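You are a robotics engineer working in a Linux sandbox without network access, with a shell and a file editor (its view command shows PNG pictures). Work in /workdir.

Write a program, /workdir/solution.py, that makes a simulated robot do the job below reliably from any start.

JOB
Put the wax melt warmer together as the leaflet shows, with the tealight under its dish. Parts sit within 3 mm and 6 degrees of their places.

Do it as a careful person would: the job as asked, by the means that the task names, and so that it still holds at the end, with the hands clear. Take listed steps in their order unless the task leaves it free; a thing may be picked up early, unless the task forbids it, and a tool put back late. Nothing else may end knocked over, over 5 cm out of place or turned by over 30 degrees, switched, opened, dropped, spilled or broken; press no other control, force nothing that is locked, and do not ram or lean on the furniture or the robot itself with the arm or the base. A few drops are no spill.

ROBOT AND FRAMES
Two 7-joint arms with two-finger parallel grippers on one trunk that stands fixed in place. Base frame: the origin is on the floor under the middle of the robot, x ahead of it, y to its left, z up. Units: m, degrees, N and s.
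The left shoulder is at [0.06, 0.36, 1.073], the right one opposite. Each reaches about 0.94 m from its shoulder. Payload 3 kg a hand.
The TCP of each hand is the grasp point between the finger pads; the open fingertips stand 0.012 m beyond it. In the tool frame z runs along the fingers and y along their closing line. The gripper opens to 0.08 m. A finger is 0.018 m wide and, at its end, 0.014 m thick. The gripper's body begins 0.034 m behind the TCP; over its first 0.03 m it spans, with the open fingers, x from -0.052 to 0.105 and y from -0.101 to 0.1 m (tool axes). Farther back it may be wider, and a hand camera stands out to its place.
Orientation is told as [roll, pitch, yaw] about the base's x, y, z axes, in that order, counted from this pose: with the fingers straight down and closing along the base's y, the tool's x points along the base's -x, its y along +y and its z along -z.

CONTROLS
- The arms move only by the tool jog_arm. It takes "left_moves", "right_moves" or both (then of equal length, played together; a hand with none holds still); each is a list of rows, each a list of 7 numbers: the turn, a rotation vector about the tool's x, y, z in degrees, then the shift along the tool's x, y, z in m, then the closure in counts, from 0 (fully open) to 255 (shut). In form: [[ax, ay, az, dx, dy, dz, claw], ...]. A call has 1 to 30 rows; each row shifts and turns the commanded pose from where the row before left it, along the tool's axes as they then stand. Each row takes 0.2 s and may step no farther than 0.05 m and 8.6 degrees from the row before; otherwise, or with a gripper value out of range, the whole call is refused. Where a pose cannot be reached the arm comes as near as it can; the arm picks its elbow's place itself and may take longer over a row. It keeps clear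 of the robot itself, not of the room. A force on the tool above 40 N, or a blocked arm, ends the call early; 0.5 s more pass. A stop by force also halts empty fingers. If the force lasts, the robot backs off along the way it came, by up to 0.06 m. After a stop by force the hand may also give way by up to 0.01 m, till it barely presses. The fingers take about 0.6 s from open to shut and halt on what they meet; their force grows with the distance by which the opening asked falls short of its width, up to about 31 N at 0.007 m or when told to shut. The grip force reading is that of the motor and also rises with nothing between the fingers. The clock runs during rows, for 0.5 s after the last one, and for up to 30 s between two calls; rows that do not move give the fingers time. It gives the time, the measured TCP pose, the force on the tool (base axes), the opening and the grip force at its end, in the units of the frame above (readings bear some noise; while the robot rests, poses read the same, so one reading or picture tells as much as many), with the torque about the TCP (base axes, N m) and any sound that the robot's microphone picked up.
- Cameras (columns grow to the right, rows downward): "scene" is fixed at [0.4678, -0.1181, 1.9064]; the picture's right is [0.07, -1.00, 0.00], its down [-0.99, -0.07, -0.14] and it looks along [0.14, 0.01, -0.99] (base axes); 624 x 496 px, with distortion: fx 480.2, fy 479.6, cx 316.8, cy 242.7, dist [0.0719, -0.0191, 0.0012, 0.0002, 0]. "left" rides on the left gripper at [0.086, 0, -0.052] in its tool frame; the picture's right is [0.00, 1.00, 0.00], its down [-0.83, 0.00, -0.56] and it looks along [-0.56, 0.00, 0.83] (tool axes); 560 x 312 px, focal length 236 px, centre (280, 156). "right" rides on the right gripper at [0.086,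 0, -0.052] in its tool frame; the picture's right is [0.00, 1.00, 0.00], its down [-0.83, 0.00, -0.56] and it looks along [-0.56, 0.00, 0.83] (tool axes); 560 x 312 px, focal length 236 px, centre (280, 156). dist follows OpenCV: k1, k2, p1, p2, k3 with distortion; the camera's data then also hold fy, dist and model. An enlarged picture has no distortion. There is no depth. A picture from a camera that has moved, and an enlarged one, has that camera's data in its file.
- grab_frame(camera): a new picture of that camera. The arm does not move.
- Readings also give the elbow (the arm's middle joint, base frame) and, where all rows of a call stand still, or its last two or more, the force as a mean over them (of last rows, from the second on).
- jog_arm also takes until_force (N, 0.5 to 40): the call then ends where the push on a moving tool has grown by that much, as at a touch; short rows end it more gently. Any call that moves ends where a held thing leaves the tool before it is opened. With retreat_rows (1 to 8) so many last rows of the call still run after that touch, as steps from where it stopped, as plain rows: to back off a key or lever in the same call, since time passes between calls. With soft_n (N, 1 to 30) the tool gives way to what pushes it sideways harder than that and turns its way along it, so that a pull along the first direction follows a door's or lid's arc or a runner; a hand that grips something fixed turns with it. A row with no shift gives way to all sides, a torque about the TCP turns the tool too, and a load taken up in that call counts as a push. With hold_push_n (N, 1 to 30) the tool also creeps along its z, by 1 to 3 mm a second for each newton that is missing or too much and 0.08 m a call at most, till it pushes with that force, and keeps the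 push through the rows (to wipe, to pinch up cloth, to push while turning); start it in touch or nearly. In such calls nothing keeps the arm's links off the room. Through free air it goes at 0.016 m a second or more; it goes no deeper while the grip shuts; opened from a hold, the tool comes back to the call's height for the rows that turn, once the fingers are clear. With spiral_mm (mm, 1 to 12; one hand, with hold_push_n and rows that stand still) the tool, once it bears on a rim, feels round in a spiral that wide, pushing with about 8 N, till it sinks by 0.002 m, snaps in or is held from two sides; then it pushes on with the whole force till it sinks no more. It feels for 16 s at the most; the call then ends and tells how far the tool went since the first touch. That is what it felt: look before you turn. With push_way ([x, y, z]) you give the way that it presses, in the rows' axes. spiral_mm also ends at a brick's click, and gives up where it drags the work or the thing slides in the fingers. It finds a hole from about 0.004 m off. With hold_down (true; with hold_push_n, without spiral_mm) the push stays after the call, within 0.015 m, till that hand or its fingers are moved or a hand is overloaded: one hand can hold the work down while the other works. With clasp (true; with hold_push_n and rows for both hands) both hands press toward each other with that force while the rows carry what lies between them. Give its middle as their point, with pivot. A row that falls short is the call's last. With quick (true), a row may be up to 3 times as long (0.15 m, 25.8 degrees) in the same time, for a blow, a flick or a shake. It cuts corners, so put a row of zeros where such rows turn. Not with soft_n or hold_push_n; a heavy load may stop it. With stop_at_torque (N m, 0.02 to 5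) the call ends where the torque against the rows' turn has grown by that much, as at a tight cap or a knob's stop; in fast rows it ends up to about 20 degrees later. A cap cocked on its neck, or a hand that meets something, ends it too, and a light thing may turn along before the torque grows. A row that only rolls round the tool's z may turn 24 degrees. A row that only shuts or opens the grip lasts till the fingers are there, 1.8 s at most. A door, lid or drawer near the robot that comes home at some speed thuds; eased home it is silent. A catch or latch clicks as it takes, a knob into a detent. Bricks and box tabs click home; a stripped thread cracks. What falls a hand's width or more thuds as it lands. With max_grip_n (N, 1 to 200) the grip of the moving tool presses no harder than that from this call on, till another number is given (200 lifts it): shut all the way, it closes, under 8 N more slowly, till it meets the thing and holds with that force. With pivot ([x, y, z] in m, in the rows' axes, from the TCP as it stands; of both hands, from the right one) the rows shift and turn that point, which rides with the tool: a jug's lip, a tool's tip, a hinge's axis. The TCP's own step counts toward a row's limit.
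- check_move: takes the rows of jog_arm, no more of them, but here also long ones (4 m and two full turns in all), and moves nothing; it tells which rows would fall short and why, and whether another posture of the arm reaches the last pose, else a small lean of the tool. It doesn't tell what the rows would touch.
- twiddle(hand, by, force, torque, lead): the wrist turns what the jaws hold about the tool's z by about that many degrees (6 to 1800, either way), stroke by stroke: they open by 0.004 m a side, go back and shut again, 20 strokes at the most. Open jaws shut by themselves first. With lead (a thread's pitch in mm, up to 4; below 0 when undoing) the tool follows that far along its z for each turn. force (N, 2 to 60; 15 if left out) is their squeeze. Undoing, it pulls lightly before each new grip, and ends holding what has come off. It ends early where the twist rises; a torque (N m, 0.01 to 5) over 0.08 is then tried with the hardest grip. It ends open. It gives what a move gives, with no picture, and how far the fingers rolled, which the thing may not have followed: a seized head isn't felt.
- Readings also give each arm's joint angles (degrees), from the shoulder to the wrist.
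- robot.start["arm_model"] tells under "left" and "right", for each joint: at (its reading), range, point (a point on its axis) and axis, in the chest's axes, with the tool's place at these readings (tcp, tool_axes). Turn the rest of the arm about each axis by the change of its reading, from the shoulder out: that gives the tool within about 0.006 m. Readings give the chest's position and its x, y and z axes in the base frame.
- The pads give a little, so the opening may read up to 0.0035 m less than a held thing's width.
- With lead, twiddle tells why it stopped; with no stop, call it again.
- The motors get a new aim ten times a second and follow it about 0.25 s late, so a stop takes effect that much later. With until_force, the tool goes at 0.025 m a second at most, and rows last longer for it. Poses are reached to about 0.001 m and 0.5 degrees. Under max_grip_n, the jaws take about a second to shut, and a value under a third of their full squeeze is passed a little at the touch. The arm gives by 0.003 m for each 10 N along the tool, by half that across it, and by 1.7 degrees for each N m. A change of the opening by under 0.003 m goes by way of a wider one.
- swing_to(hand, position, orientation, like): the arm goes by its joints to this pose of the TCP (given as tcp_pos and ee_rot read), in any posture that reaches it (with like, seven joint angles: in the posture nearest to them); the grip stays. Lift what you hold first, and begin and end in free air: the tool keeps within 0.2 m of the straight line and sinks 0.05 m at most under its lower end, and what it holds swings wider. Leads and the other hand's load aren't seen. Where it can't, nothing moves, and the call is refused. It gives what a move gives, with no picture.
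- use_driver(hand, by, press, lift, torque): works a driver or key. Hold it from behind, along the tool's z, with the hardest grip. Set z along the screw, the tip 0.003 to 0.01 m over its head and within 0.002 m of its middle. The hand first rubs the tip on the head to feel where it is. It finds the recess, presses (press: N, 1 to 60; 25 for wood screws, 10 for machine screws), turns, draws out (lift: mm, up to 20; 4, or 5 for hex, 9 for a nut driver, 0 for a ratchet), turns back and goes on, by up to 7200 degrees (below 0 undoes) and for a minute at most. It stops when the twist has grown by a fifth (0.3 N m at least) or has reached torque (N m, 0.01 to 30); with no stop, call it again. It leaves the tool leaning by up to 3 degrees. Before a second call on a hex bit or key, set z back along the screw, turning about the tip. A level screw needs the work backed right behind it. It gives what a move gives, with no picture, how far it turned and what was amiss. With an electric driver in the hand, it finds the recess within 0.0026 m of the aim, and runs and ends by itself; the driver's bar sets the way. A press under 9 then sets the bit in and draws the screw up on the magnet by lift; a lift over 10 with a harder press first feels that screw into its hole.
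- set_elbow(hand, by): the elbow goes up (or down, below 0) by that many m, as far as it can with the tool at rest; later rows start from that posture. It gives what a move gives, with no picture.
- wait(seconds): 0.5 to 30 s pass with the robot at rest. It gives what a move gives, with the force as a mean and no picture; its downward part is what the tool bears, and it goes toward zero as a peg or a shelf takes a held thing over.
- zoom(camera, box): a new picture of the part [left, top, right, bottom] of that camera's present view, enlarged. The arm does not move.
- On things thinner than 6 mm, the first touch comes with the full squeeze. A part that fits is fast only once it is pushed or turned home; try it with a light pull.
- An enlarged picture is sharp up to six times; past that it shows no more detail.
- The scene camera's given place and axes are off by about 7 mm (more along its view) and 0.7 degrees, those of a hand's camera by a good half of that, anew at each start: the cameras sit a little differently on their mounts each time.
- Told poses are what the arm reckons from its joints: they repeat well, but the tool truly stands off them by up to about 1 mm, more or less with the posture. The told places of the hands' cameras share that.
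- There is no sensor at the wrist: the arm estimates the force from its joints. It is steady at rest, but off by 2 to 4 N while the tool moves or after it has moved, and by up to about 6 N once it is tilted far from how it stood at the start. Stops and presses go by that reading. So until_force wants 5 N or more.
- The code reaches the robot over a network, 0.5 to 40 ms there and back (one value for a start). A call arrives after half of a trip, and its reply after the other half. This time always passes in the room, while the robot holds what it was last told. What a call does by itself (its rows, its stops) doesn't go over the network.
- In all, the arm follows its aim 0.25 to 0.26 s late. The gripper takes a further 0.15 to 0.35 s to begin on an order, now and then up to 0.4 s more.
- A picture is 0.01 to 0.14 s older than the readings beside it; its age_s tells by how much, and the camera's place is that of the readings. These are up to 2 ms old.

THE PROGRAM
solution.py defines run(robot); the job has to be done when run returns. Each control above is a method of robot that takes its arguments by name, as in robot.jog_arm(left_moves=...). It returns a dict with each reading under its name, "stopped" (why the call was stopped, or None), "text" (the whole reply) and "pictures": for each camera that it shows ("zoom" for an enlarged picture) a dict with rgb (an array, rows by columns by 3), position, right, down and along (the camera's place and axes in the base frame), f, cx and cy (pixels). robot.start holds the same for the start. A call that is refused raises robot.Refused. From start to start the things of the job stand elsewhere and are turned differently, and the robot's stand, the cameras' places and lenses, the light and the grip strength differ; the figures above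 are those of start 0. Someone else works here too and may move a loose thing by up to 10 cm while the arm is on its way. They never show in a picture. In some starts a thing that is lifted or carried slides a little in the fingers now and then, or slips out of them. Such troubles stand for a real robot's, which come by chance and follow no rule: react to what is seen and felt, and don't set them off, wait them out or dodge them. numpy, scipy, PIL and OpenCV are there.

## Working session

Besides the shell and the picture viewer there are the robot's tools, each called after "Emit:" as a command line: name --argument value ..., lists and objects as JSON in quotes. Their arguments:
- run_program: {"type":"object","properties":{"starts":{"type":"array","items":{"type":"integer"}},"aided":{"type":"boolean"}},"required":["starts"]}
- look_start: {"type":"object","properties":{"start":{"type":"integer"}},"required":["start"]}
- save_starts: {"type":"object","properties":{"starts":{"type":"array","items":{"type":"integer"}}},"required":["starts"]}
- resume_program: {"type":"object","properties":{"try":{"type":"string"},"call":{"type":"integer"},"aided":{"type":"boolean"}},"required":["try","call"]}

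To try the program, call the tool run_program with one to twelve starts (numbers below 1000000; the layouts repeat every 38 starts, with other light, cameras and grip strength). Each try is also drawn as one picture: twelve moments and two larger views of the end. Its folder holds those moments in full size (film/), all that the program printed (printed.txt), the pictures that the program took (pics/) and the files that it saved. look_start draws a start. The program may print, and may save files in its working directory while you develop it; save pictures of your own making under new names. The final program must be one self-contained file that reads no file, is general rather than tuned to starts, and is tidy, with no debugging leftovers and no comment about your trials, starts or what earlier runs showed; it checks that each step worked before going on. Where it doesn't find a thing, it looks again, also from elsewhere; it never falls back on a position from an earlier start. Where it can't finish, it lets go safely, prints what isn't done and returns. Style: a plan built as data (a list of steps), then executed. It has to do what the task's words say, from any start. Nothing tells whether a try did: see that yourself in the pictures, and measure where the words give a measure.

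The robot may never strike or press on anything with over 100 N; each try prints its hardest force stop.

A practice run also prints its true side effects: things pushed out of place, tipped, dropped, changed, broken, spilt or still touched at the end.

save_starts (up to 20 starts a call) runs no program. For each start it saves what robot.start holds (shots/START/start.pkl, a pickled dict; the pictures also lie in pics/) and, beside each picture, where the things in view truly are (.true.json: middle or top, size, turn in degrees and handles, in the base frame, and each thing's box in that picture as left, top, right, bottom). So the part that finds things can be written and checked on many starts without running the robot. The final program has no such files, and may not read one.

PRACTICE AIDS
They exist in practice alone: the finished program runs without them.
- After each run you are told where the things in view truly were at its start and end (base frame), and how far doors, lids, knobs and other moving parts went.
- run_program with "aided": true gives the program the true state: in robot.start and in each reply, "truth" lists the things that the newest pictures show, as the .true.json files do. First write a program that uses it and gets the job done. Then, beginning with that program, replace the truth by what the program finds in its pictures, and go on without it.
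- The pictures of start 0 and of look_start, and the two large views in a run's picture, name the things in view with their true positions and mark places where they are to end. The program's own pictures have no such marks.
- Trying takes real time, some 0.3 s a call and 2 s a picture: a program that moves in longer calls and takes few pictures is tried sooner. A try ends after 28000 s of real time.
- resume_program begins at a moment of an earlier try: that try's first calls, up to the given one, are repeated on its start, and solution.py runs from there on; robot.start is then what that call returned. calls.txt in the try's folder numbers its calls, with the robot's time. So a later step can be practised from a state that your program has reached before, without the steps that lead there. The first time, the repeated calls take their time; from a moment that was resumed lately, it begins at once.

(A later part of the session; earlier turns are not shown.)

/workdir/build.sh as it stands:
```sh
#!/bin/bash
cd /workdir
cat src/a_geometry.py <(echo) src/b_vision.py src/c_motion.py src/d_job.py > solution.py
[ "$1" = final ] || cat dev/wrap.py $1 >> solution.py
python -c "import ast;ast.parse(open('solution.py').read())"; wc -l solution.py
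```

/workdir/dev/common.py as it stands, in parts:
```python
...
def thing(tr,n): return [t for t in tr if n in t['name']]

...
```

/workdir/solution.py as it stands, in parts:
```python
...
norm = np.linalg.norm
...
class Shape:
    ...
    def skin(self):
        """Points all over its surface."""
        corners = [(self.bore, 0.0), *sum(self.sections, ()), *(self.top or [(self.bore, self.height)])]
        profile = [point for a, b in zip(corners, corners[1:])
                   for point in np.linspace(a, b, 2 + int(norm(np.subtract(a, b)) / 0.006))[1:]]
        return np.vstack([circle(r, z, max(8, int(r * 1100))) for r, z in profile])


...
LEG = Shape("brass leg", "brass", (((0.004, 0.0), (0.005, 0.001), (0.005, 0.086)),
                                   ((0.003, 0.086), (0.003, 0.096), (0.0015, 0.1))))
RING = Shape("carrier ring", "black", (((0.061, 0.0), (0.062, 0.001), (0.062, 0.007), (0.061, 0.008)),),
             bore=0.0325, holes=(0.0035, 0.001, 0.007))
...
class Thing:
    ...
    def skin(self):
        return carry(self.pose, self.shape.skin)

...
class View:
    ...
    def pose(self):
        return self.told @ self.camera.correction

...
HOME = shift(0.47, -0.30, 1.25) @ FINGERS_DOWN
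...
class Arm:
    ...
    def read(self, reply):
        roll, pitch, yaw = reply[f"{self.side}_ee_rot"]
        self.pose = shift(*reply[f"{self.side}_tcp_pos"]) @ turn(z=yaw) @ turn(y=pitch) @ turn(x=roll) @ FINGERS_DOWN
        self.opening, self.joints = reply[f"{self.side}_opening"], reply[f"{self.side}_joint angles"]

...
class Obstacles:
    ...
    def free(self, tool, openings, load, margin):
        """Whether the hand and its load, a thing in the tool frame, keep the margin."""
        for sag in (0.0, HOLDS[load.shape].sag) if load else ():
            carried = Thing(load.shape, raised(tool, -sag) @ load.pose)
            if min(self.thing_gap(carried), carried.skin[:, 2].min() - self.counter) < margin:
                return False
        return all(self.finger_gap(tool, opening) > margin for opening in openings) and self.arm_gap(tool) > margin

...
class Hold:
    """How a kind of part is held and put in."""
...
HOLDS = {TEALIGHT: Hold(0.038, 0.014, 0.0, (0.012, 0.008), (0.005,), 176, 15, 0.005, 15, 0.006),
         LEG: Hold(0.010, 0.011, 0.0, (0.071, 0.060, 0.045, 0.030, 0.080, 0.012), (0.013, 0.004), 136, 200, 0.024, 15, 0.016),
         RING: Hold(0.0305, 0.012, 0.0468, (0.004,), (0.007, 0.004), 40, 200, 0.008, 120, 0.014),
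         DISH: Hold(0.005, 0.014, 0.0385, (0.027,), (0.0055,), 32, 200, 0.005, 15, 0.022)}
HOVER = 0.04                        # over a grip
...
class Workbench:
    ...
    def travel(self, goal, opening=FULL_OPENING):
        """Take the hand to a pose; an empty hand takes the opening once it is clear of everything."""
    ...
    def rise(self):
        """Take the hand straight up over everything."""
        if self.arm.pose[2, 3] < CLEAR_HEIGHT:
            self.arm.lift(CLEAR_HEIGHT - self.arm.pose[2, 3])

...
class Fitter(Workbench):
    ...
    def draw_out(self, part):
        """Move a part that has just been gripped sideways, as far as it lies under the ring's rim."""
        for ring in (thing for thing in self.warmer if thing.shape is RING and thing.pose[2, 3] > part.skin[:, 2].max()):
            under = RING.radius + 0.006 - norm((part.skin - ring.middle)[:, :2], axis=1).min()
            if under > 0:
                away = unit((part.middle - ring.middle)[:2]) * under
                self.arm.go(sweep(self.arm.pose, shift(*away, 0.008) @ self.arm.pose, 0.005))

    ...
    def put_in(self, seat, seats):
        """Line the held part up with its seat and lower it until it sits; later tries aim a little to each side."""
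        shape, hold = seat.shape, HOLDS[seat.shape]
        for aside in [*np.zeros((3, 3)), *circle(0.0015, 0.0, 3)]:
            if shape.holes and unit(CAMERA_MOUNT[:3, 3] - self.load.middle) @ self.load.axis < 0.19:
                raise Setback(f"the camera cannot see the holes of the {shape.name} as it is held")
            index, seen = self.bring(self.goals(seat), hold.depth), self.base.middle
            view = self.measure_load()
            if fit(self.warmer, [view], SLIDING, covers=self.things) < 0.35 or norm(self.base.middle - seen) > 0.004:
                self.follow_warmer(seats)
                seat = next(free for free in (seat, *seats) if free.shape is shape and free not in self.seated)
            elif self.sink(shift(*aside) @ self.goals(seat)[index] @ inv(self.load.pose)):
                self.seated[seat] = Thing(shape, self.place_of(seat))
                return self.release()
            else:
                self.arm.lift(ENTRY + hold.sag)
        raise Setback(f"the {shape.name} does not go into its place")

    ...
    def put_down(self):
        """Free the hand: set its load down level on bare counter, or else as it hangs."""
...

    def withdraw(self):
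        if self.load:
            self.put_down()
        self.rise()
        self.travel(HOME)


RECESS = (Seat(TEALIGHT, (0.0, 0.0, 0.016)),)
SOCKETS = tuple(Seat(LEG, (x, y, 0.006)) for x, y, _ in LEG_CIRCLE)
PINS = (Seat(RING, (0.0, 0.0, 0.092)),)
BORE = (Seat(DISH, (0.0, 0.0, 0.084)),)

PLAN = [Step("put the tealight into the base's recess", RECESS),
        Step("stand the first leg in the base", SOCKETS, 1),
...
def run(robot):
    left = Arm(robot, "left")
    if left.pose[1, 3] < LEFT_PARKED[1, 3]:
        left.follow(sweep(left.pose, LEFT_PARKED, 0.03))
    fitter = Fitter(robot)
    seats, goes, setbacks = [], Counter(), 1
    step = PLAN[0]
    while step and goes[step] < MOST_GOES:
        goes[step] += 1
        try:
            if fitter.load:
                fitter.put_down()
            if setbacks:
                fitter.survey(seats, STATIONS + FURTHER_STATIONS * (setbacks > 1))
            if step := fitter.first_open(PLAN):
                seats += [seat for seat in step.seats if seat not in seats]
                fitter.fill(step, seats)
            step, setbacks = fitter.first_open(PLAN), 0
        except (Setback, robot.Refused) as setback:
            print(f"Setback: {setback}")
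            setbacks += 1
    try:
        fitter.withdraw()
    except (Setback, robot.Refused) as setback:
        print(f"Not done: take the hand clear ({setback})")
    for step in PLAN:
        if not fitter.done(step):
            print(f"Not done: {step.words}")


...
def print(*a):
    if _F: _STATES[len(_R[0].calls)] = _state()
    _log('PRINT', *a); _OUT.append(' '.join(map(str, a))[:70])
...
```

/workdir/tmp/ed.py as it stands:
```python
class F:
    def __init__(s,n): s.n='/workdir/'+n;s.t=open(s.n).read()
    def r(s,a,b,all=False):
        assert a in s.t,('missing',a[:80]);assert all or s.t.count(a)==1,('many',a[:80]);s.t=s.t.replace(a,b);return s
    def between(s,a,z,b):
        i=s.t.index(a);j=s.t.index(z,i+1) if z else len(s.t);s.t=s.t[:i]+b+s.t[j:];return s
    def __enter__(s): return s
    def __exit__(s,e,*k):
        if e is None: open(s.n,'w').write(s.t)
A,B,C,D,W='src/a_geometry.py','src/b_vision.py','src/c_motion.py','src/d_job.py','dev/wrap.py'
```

```bash
cd /workdir && cat > tmp/e.py <<'E'
from ed import *
with F(C) as f:
    f.r('''         LEG: Hold(0.010, 0.011, 0.0, (0.071, 0.060, 0.045, 0.030, 0.080, 0.012), (0.013, 0.004), 136, 200, 0.024, 15, 0.016),
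''','''         LEG: Hold(0.010, 0.011, 0.0, (0.071, 0.060, 0.045, 0.030, 0.080, 0.012), (0.013, 0.004),
                   136, 200, 0.024, 15, 0.016),
''')
with F(D) as f:
    f.r('''seat = next(free for free in (seat, *seats) if free.shape is shape and free not in self.seated)''',
        '''seat = next((free for free in (seat, *seats) if free.shape is shape and free not in self.seated), seat)''')
    f.r('''        for ring in (thing for thing in self.warmer if thing.shape is RING and thing.pose[2, 3] > part.skin[:, 2].max()):
            under = RING.radius + 0.006 - norm((part.skin - ring.middle)[:, :2], axis=1).min()
            if under > 0:
''','''        for ring in (thing for thing in self.warmer if thing.shape is RING):
            under = RING.radius + 0.006 - norm((part.skin - ring.middle)[:, :2], axis=1).min()
            if under > 0 and ring.pose[2, 3] > part.skin[:, 2].max():
''')
    f.r('''    def withdraw(self):
        if self.load:
            self.put_down()
        self.rise()
        self.travel(HOME)
''','''    def withdraw(self):
        """Set down whatever is held and take the hand away; gives whether that worked."""
        for _ in range(3):
            try:
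                if self.load:
                    self.put_down()
                self.rise()
                self.travel(HOME)
                return True
            except (Setback, self.robot.Refused) as setback:
                print(f"Setback: {setback}")
        return False
''')
    f.r('''    try:
        fitter.withdraw()
    except (Setback, robot.Refused) as setback:
        print(f"Not done: take the hand clear ({setback})")
''','''    if not fitter.withdraw():
        print("Not done: take the hand clear")
''')
E
python tmp/e.py && ./build.sh final && awk 'length>120{print FILENAME": "FNR": "length}' solution.py; (python -m pyflakes solution.py 2>&1 | head); python - <<'E'
import ast,re
s=open('/workdir/solution.py').read();t=ast.parse(s)
names=set()
for n in ast.walk(t):
    if isinstance(n,(ast.FunctionDef,ast.ClassDef)): names.add(n.name)
    if isinstance(n,ast.alias): names.add(n.asname or n.name)
    if isinstance(n,ast.Name) and isinstance(n.ctx,ast.Store): names.add(n.id)
    if isinstance(n,ast.Attribute) and isinstance(n.ctx,ast.Store): names.add(n.attr)
    if isinstance(n,ast.arg): names.add(n.arg)
print('used once:',[n for n in names if len(re.findall(r'\b%s\b'%n,s))<2])
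print([l.strip()[:100] for l in s.split('\n') if re.search(r'truth|open\(|pickle|imread|imwrite|debug|trial|TODO|\bprint\(',l)])
E
```

```text
1543 solution.py
python3.13: No module named pyflakes
used once: []
['def first_open(self, plan):', 'print(f"Setback: {setback}")', 'if step := fitter.first_open(PLAN):', 'step, setbacks = fitter.first_open(PLAN), 0', 'print(f"Setback: {setback}")', 'print("Not done: take the hand clear")', 'print(f"Not done: {step.words}")']
```

Emit:
run_program --starts '[1000,1001,1002,1003,1004,1005,1006,1007,1008,1009,1010,1011]'

```text
start 1000: the program ran to its end; ended at 497 s after 317 calls; force stops 0; side effects: none; picture: runs/031_start1000/film.png
truly, at the start (base frame, m): warmer base middle [0.632, -0.251, 0.921], turned 79.0 degrees; white tealight middle [0.743, -0.52, 0.921], turned -127.0 degrees; brass leg middle [0.673, -0.005, 0.964], turned -88.0 degrees; brass leg middle [0.675, -0.055, 0.964], turned -88.0 degrees; brass leg middle [0.677, -0.105, 0.964], turned -88.0 degrees; carrier ring middle [0.877, -0.136, 0.928], turned -87.0 degrees; melt dish middle [0.848, -0.351, 0.926], turned -174.0 degrees; leg rack middle [0.675, -0.055, 0.923], turned -88.0 degrees; ring rest middle [0.877, -0.136, 0.917], turned -87.0 degrees
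truly, at the end (base frame, m): warmer base middle [0.632, -0.251, 0.921], turned 79.0 degrees; white tealight middle [0.631, -0.252, 0.937], turned -112.0 degrees; brass leg middle [0.664, -0.213, 0.966], turned -100.0 degrees; brass leg middle [0.582, -0.242, 0.966], turned -117.0 degrees; brass leg middle [0.648, -0.298, 0.966], turned -136.0 degrees; carrier ring middle [0.632, -0.251, 1.006], turned -41.0 degrees; melt dish middle [0.631, -0.251, 1.01], turned 160.0 degrees
truly, parts that move: sink unit cupboard door turns from 0 (shut) to 94 (open) degrees: 0 at the start, 0 to 0 on the way, 0 at the end
Setback: the tealight is no longer where it was

start 1001: the program ran to its end; ended at 411 s after 268 calls; force stops 0; side effects: none; picture: runs/031_start1001/film.png
truly, at the start (base frame, m): warmer base middle [0.793, -0.242, 0.921], turned 47.0 degrees; white tealight middle [0.642, -0.442, 0.921], turned -158.0 degrees; brass leg middle [0.632, 0.017, 0.964], turned -89.0 degrees; brass leg middle [0.633, -0.033, 0.964], turned -89.0 degrees; brass leg middle [0.634, -0.083, 0.964], turned -89.0 degrees; carrier ring middle [0.847, -0.026, 0.928], turned -112.0 degrees; melt dish middle [0.756, -0.5, 0.926], turned 127.0 degrees; leg rack middle [0.633, -0.033, 0.923], turned -89.0 degrees; ring rest middle [0.847, -0.026, 0.917], turned -112.0 degrees
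truly, at the end (base frame, m): warmer base middle [0.793, -0.242, 0.921], turned 47.0 degrees; white tealight middle [0.793, -0.242, 0.937], turned -155.0 degrees; brass leg middle [0.757, -0.208, 0.966], turned -139.0 degrees; brass leg middle [0.841, -0.228, 0.966], turned -114.0 degrees; brass leg middle [0.782, -0.291, 0.966], turned -143.0 degrees; carrier ring middle [0.793, -0.242, 1.006], turned 167.0 degrees; melt dish middle [0.792, -0.242, 1.01], turned 145.0 degrees

start 1002: the program ran to its end; ended at 409 s after 266 calls; force stops 0; side effects: none; picture: runs/031_start1002/film.png
truly, at the start (base frame, m): warmer base middle [0.7, -0.292, 0.921], turned 166.0 degrees; white tealight middle [0.559, -0.364, 0.921], turned -139.0 degrees; brass leg middle [0.586, 0.011, 0.964], turned -90.0 degrees; brass leg middle [0.586, -0.039, 0.964], turned -90.0 degrees; brass leg middle [0.585, -0.089, 0.964], turned -90.0 degrees; carrier ring middle [0.71, -0.064, 0.928], turned -96.0 degrees; melt dish middle [0.536, -0.245, 0.926], turned -84.0 degrees; leg rack middle [0.586, -0.039, 0.923], turned -90.0 degrees; ring rest middle [0.71, -0.064, 0.917], turned -96.0 degrees
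truly, at the end (base frame, m): warmer base middle [0.7, -0.292, 0.921], turned 166.0 degrees; white tealight middle [0.7, -0.292, 0.937], turned -143.0 degrees; brass leg middle [0.664, -0.256, 0.966], turned -134.0 degrees; brass leg middle [0.748, -0.278, 0.966], turned -128.0 degrees; brass leg middle [0.688, -0.34, 0.966], turned -145.0 degrees; carrier ring middle [0.7, -0.292, 1.006], turned -74.0 degrees; melt dish middle [0.699, -0.292, 1.01], turned -78.0 degrees; leg rack middle [0.586, -0.039, 0.923], turned -90.0 degrees
truly, parts that move: sink unit cupboard door turns from 0 (shut) to 94 (open) degrees: 0 at the start, 0 to 0 on the way, 0 at the end

start 1003: the program ran to its end; ended at 393 s after 261 calls; force stops 0; side effects: none; picture: runs/031_start1003/film.png
truly, at the start (base frame, m): warmer base middle [0.632, -0.3, 0.921], turned 153.0 degrees; white tealight middle [0.766, -0.313, 0.921], turned 126.0 degrees; brass leg middle [0.557, -0.051, 0.964], turned -97.0 degrees; brass leg middle [0.551, -0.1, 0.964], turned -97.0 degrees; brass leg middle [0.544, -0.15, 0.964], turned -97.0 degrees; carrier ring middle [0.734, -0.089, 0.928], turned -104.0 degrees; melt dish middle [0.724, -0.492, 0.926], turned -24.0 degrees; leg rack middle [0.551, -0.1, 0.923], turned -97.0 degrees; ring rest middle [0.734, -0.089, 0.917], turned -104.0 degrees
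truly, at the end (base frame, m): warmer base middle [0.632, -0.3, 0.921], turned 153.0 degrees; white tealight middle [0.632, -0.3, 0.937], turned 120.0 degrees; brass leg middle [0.605, -0.258, 0.966], turned -132.0 degrees; brass leg middle [0.682, -0.297, 0.966], turned -144.0 degrees; brass leg middle [0.609, -0.344, 0.966], turned -134.0 degrees; carrier ring middle [0.632, -0.299, 1.006], turned -87.0 degrees; melt dish middle [0.632, -0.3, 1.01], turned -7.0 degrees; leg rack middle [0.55, -0.1, 0.923], turned -97.0 degrees

start 1004: the program ran to its end; ended at 406 s after 276 calls; force stops 0; side effects: none; picture: runs/031_start1004/film.png
truly, at the start (base frame, m): warmer base middle [0.726, -0.22, 0.921], turned -3.0 degrees; white tealight middle [0.591, -0.228, 0.921], turned -52.0 degrees; brass leg middle [0.542, -0.054, 0.964], turned -74.0 degrees; brass leg middle [0.555, -0.103, 0.964], turned -74.0 degrees; brass leg middle [0.569, -0.151, 0.964], turned -74.0 degrees; carrier ring middle [0.719, -0.044, 0.928], turned -107.0 degrees; melt dish middle [0.629, -0.39, 0.926], turned 155.0 degrees; leg rack middle [0.555, -0.103, 0.923], turned -74.0 degrees; ring rest middle [0.719, -0.044, 0.917], turned -107.0 degrees
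truly, at the end (base frame, m): warmer base middle [0.726, -0.22, 0.921], turned -3.0 degrees; white tealight middle [0.726, -0.219, 0.937], turned -89.0 degrees; brass leg middle [0.728, -0.17, 0.966], turned -114.0 degrees; brass leg middle [0.681, -0.242, 0.966], turned -124.0 degrees; brass leg middle [0.768, -0.246, 0.966], turned -123.0 degrees; carrier ring middle [0.726, -0.22, 1.006], turned -123.0 degrees; melt dish middle [0.725, -0.22, 1.01], turned -178.0 degrees; leg rack middle [0.555, -0.103, 0.923], turned -74.0 degrees
truly, parts that move: sink unit cupboard door turns from 0 (shut) to 94 (open) degrees: 0 at the start, 0 to 0 on the way, 0 at the end

start 1005: the program ran to its end; ended at 402 s after 265 calls; force stops 0; side effects: none; picture: runs/031_start1005/film.png
truly, at the start (base frame, m): warmer base middle [0.783, -0.225, 0.921], turned 96.0 degrees; white tealight middle [0.671, -0.304, 0.921], turned -106.0 degrees; brass leg middle [0.675, 0.029, 0.964], turned -87.0 degrees; brass leg middle [0.678, -0.021, 0.964], turned -87.0 degrees; brass leg middle [0.68, -0.071, 0.964], turned -87.0 degrees; carrier ring middle [0.855, -0.054, 0.928], turned -100.0 degrees; melt dish middle [0.84, -0.462, 0.926], turned -19.0 degrees; leg rack middle [0.678, -0.021, 0.923], turned -87.0 degrees
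truly, at the end (base frame, m): warmer base middle [0.783, -0.225, 0.921], turned 96.0 degrees; white tealight middle [0.783, -0.224, 0.937], turned -117.0 degrees; brass leg middle [0.804, -0.179, 0.966], turned -89.0 degrees; brass leg middle [0.733, -0.23, 0.966], turned -130.0 degrees; brass leg middle [0.813, -0.265, 0.966], turned -105.0 degrees; carrier ring middle [0.783, -0.224, 1.006], turned -144.0 degrees; melt dish middle [0.783, -0.225, 1.01], turned 32.0 degrees

start 1006: the program ran to its end; ended at 494 s after 324 calls; force stops 0; side effects: none; picture: runs/031_start1006/film.png
truly, at the start (base frame, m): warmer base middle [0.723, -0.21, 0.921], turned -174.0 degrees; white tealight middle [0.587, -0.43, 0.921], turned -160.0 degrees; brass leg middle [0.576, 0.003, 0.964], turned -109.0 degrees; brass leg middle [0.56, -0.045, 0.964], turned -109.0 degrees; brass leg middle [0.544, -0.092, 0.964], turned -109.0 degrees; carrier ring middle [0.713, -0.009, 0.928], turned -97.0 degrees; melt dish middle [0.74, -0.438, 0.926], turned -109.0 degrees; leg rack middle [0.56, -0.045, 0.923], turned -109.0 degrees; ring rest middle [0.713, -0.009, 0.917], turned -97.0 degrees
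truly, at the end (base frame, m): warmer base middle [0.723, -0.21, 0.921], turned -174.0 degrees; white tealight middle [0.723, -0.21, 0.937], turned -159.0 degrees; brass leg middle [0.677, -0.19, 0.966], turned -132.0 degrees; brass leg middle [0.763, -0.181, 0.966], turned -117.0 degrees; brass leg middle [0.727, -0.26, 0.966], turned -128.0 degrees; carrier ring middle [0.723, -0.21, 1.006], turned -174.0 degrees; melt dish middle [0.723, -0.21, 1.01], turned -74.0 degrees; leg rack middle [0.56, -0.045, 0.923], turned -109.0 degrees
Setback: stopped in row 13 (right hand): the held thing left the tool; the commanded pose is now the measured one
Setback: the melt dish has slipped out of the fingers

start 1007: the program ran to its end; ended at 397 s after 266 calls; force stops 0; side effects: none; picture: runs/031_start1007/film.png
truly, at the start (base frame, m): warmer base middle [0.719, -0.271, 0.921], turned -29.0 degrees; white tealight middle [0.858, -0.334, 0.921], turned 124.0 degrees; brass leg middle [0.637, -0.032, 0.964], turned -90.0 degrees; brass leg middle [0.637, -0.082, 0.964], turned -90.0 degrees; brass leg middle [0.637, -0.132, 0.964], turned -90.0 degrees; carrier ring middle [0.81, -0.069, 0.928], turned -115.0 degrees; melt dish middle [0.775, -0.458, 0.926], turned 111.0 degrees; leg rack middle [0.637, -0.082, 0.923], turned -90.0 degrees; ring rest middle [0.81, -0.069, 0.917], turned -115.0 degrees
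truly, at the end (base frame, m): warmer base middle [0.719, -0.271, 0.921], turned -29.0 degrees; white tealight middle [0.718, -0.272, 0.937], turned 144.0 degrees; brass leg middle [0.743, -0.228, 0.966], turned -90.0 degrees; brass leg middle [0.669, -0.272, 0.966], turned -142.0 degrees; brass leg middle [0.744, -0.314, 0.966], turned -137.0 degrees; carrier ring middle [0.719, -0.271, 1.006], turned -149.0 degrees; melt dish middle [0.718, -0.271, 1.01], turned 127.0 degrees; leg rack middle [0.637, -0.082, 0.923], turned -90.0 degrees
truly, parts that move: sink unit cupboard door turns from 0 (shut) to 94 (open) degrees: 0 at the start, 0 to 0 on the way, 0 at the end

start 1008: the program ran to its end; ended at 420 s after 268 calls; force stops 0; side effects: none; picture: runs/031_start1008/film.png
truly, at the start (base frame, m): warmer base middle [0.676, -0.236, 0.921], turned 170.0 degrees; white tealight middle [0.743, -0.438, 0.921], turned -39.0 degrees; brass leg middle [0.67, 0.032, 0.964], turned -109.0 degrees; brass leg middle [0.654, -0.015, 0.964], turned -109.0 degrees; brass leg middle [0.637, -0.063, 0.964], turned -109.0 degrees; carrier ring middle [0.839, -0.095, 0.928], turned -95.0 degrees; melt dish middle [0.834, -0.303, 0.926], turned -101.0 degrees; leg rack middle [0.654, -0.015, 0.923], turned -109.0 degrees
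truly, at the end (base frame, m): warmer base middle [0.676, -0.236, 0.921], turned 170.0 degrees; white tealight middle [0.676, -0.235, 0.937], turned -35.0 degrees; brass leg middle [0.638, -0.204, 0.966], turned -149.0 degrees; brass leg middle [0.723, -0.218, 0.966], turned -133.0 degrees; brass leg middle [0.668, -0.285, 0.966], turned -134.0 degrees; carrier ring middle [0.677, -0.236, 1.006], turned 170.0 degrees; melt dish middle [0.676, -0.236, 1.01], turned -71.0 degrees
truly, parts that move: sink unit cupboard door turns from 0 (shut) to 94 (open) degrees: 0 at the start, 0 to 0 on the way, 0 at the end

start 1009: the program ran to its end; ended at 402 s after 272 calls; force stops 0; side effects: none; picture: runs/031_start1009/film.png
truly, at the start (base frame, m): warmer base middle [0.698, -0.24, 0.921], turned -14.0 degrees; white tealight middle [0.769, -0.506, 0.921], turned -125.0 degrees; brass leg middle [0.659, -0.014, 0.964], turned -99.0 degrees; brass leg middle [0.651, -0.064, 0.964], turned -99.0 degrees; brass leg middle [0.643, -0.113, 0.964], turned -99.0 degrees; carrier ring middle [0.794, -0.013, 0.928], turned -105.0 degrees; melt dish middle [0.802, -0.391, 0.926], turned 176.0 degrees; leg rack middle [0.651, -0.064, 0.923], turned -99.0 degrees
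truly, at the end (base frame, m): warmer base middle [0.698, -0.24, 0.921], turned -14.0 degrees; white tealight middle [0.697, -0.24, 0.937], turned -75.0 degrees; brass leg middle [0.71, -0.191, 0.966], turned -149.0 degrees; brass leg middle [0.65, -0.253, 0.966], turned -124.0 degrees; brass leg middle [0.734, -0.274, 0.966], turned -146.0 degrees; carrier ring middle [0.698, -0.239, 1.006], turned -134.0 degrees; melt dish middle [0.698, -0.239, 1.01], turned -169.0 degrees; leg rack middle [0.651, -0.064, 0.923], turned -99.0 degrees
truly, parts that move: sink unit cupboard door turns from 0 (shut) to 94 (open) degrees: 0 at the start, 0 to 0 on the way, 0 at the end

start 1010: the program ran to its end; ended at 420 s after 275 calls; force stops 0; side effects: none; picture: runs/031_start1010/film.png
truly, at the start (base frame, m): warmer base middle [0.711, -0.256, 0.921], turned 173.0 degrees; white tealight middle [0.846, -0.221, 0.921], turned -80.0 degrees; brass leg middle [0.682, -0.023, 0.964], turned -90.0 degrees; brass leg middle [0.682, -0.073, 0.964], turned -90.0 degrees; brass leg middle [0.682, -0.123, 0.964], turned -90.0 degrees; carrier ring middle [0.809, -0.018, 0.928], turned -94.0 degrees; melt dish middle [0.708, -0.471, 0.926], turned 136.0 degrees; leg rack middle [0.682, -0.073, 0.923], turned -90.0 degrees; ring rest middle [0.809, -0.018, 0.917], turned -94.0 degrees
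truly, at the end (base frame, m): warmer base middle [0.711, -0.256, 0.921], turned 173.0 degrees; white tealight middle [0.712, -0.257, 0.937], turned -101.0 degrees; brass leg middle [0.671, -0.226, 0.966], turned -127.0 degrees; brass leg middle [0.757, -0.237, 0.966], turned -128.0 degrees; brass leg middle [0.705, -0.306, 0.966], turned -133.0 degrees; carrier ring middle [0.712, -0.256, 1.006], turned 173.0 degrees; melt dish middle [0.711, -0.256, 1.01], turned 169.0 degrees
truly, parts that move: sink unit cupboard door turns from 0 (shut) to 94 (open) degrees: 0 at the start, 0 to 0 on the way, 0 at the end

start 1011: the program ran to its end; ended at 404 s after 269 calls; force stops 0; side effects: none; picture: runs/031_start1011/film.png
truly, at the start (base frame, m): warmer base middle [0.748, -0.336, 0.921], turned -170.0 degrees; white tealight middle [0.611, -0.388, 0.921], turned -158.0 degrees; brass leg middle [0.584, -0.037, 0.964], turned -84.0 degrees; brass leg middle [0.589, -0.087, 0.964], turned -84.0 degrees; brass leg middle [0.594, -0.136, 0.964], turned -84.0 degrees; carrier ring middle [0.725, -0.132, 0.928], turned -113.0 degrees; melt dish middle [0.748, -0.519, 0.926], turned -122.0 degrees; leg rack middle [0.589, -0.087, 0.923], turned -84.0 degrees; ring rest middle [0.725, -0.132, 0.917], turned -113.0 degrees
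truly, at the end (base frame, m): warmer base middle [0.748, -0.336, 0.921], turned -170.0 degrees; white tealight middle [0.748, -0.336, 0.937], turned -157.0 degrees; brass leg middle [0.701, -0.319, 0.966], turned -107.0 degrees; brass leg middle [0.786, -0.303, 0.966], turned -124.0 degrees; brass leg middle [0.757, -0.385, 0.966], turned -144.0 degrees; carrier ring middle [0.748, -0.336, 1.006], turned -170.0 degrees; melt dish middle [0.747, -0.335, 1.01], turned -124.0 degrees; leg rack middle [0.589, -0.087, 0.923], turned -84.0 degrees
truly, parts that move: sink unit cupboard door turns from 0 (shut) to 94 (open) degrees: 0 at the start, 0 to 0 on the way, 0 at the end
```

```bash
cd /workdir && python - <<'E'
import glob, numpy as np
from PIL import Image, ImageDraw
# true end positions in mm as the run reported them: base x,y,yaw; tealight; three legs; ring x,y,yaw; dish
T={1000:(632,-251,79,631,-252,664,-213,582,-242,648,-298,632,-251,-41,631,-251),
1001:(793,-242,47,793,-242,757,-208,841,-228,782,-291,793,-242,167,792,-242),
1002:(700,-292,166,700,-292,664,-256,748,-278,688,-340,700,-292,-74,699,-292),
1003:(632,-300,153,632,-300,605,-258,682,-297,609,-344,632,-299,-87,632,-300),
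1004:(726,-220,-3,726,-219,728,-170,681,-242,768,-246,726,-220,-123,725,-220),
1005:(783,-225,96,783,-224,804,-179,733,-230,813,-265,783,-224,-144,783,-225),
1006:(723,-210,-174,723,-210,677,-190,763,-181,727,-260,723,-210,-174,723,-210),
1007:(719,-271,-29,718,-272,743,-228,669,-272,744,-314,719,-271,-149,718,-271),
1008:(676,-236,170,676,-235,638,-204,723,-218,668,-285,677,-236,170,676,-236),
1009:(698,-240,-14,697,-240,710,-191,650,-253,734,-274,698,-239,-134,698,-239),
1010:(711,-256,173,712,-257,671,-226,757,-237,705,-306,712,-256,173,711,-256),
1011:(748,-336,-170,748,-336,701,-319,786,-303,757,-385,748,-336,-170,747,-335)}
n=np.linalg.norm;S=Image.new('RGB',(4*330,3*240))
for k,(s,v) in enumerate(T.items()):
    v=np.array(v,float);b=v[:2];a=np.radians(v[2]+90+np.array([0,120,240]));H=b+50*np.c_[np.cos(a),np.sin(a)]
    print(s,'mm off: tealight %.1f legs %.1f ring %.1f dish %.1f; ring turn %d'%(n(v[3:5]-b),max(n(H-p,axis=1).min() for p in v[5:11].reshape(3,2)),n(v[11:13]-b),n(v[14:16]-b),(v[13]-v[2]+60)%120-60))
    im=Image.open(sorted(glob.glob(f'runs/031_start{s}/pics/*zoom*.png'))[-2]).convert('RGB').rotate(180);w,h=im.size
    im=im.crop((int(w/2-h*.69),0,int(w/2+h*.69),h)).resize((330,240));ImageDraw.Draw(im).text((4,4),str(s),fill=(255,0,0));S.paste(im,(k%4*330,k//4*240))
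S.save('tmp/a.png')
E
grep -c "_Rec\|pickle" solution.py
```

```text
1000 mm off: tealight 1.4 legs 1.1 ring 0.0 dish 1.0; ring turn 0
1001 mm off: tealight 0.0 legs 0.6 ring 0.0 dish 1.0; ring turn 0
1002 mm off: tealight 0.0 legs 1.3 ring 0.0 dish 1.0; ring turn 0
1003 mm off: tealight 0.0 legs 0.6 ring 1.0 dish 0.0; ring turn 0
1004 mm off: tealight 1.0 legs 1.2 ring 0.0 dish 1.0; ring turn 0
1005 mm off: tealight 1.0 legs 0.8 ring 1.0 dish 0.0; ring turn 0
1006 mm off: tealight 0.0 legs 1.3 ring 0.0 dish 0.0; ring turn 0
1007 mm off: tealight 1.4 legs 0.8 ring 0.0 dish 1.0; ring turn 0
1008 mm off: tealight 1.0 legs 0.9 ring 1.0 dish 0.0; ring turn 0
1009 mm off: tealight 1.0 legs 0.8 ring 1.0 dish 1.0; ring turn 0
1010 mm off: tealight 1.4 legs 0.5 ring 1.0 dish 0.0; ring turn 0
1011 mm off: tealight 0.0 legs 0.9 ring 0.0 dish 1.4; ring turn 0
0
```

View /workdir/tmp/a.png

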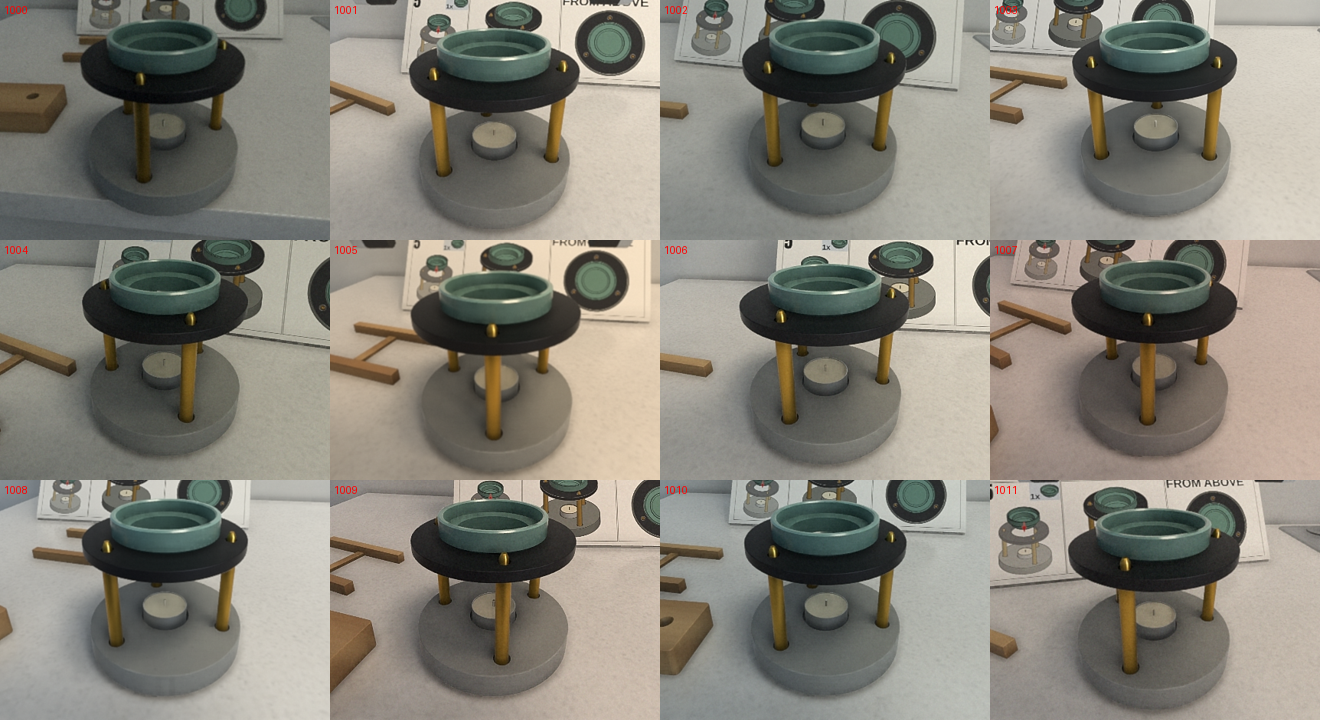

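View /workdir/runs/031_start1006/film.png

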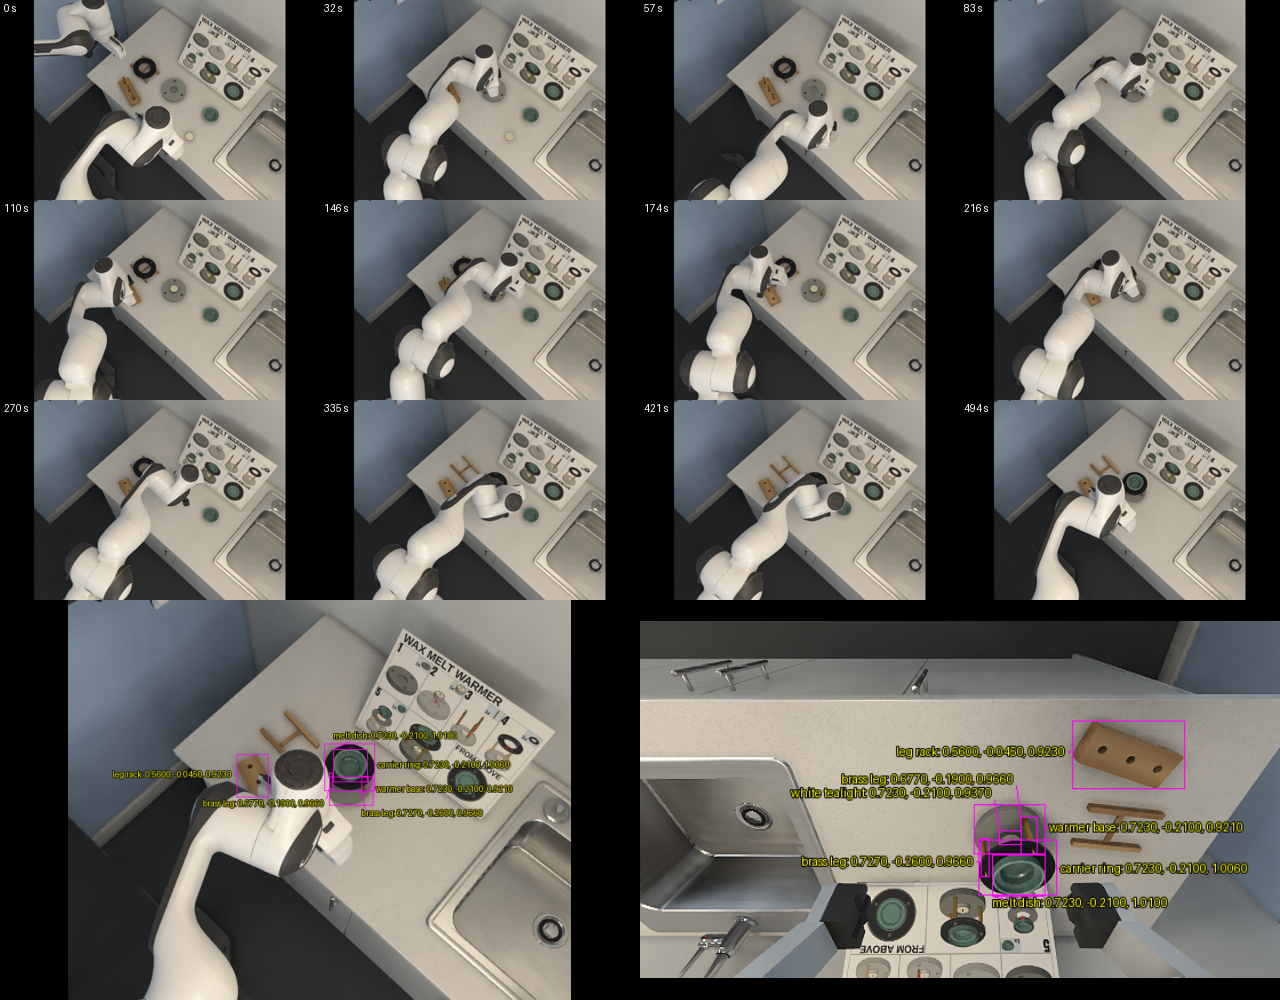

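```bash
cd /workdir && cmp solution.py <(cat src/a_geometry.py <(echo) src/b_vision.py src/c_motion.py src/d_job.py) && echo "final build, no practice wrapper"; stat -c '%y %n' solution.py runs/031_start1000/film.png; ls runs | tail -1; cat runs/031_start*/printed.txt; tail -38 solution.py
```

```text
final build, no practice wrapper
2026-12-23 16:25:16.217514994 +0000 solution.py
1970-01-01 00:00:00.000000000 +0000 runs/031_start1000/film.png
031_start1011
Setback: the tealight is no longer where it was
Setback: stopped in row 13 (right hand): the held thing left the tool; the commanded pose is now the measured one
Setback: the melt dish has slipped out of the fingers
PINS = (Seat(RING, (0.0, 0.0, 0.092)),)
BORE = (Seat(DISH, (0.0, 0.0, 0.084)),)

PLAN = [Step("put the tealight into the base's recess", RECESS),
        Step("stand the first leg in the base", SOCKETS, 1),
        Step("stand the second leg in the base", SOCKETS, 2),
        Step("stand the third leg in the base", SOCKETS, 3),
        Step("lay the carrier ring on the legs' pins", PINS),
        Step("set the melt dish into the ring", BORE)]
MOST_GOES = 9                       # at any one step


def run(robot):
    left = Arm(robot, "left")
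    if left.pose[1, 3] < LEFT_PARKED[1, 3]:
        left.follow(sweep(left.pose, LEFT_PARKED, 0.03))
    fitter = Fitter(robot)
    seats, goes, setbacks = [], Counter(), 1
    step = PLAN[0]
    while step and goes[step] < MOST_GOES:
        goes[step] += 1
        try:
            if fitter.load:
                fitter.put_down()
            if setbacks:
                fitter.survey(seats, STATIONS + FURTHER_STATIONS * (setbacks > 1))
            if step := fitter.first_open(PLAN):
                seats += [seat for seat in step.seats if seat not in seats]
                fitter.fill(step, seats)
            step, setbacks = fitter.first_open(PLAN), 0
        except (Setback, robot.Refused) as setback:
            print(f"Setback: {setback}")
            setbacks += 1
    if not fitter.withdraw():
        print("Not done: take the hand clear")
    for step in PLAN:
        if not fitter.done(step):
            print(f"Not done: {step.words}")
```

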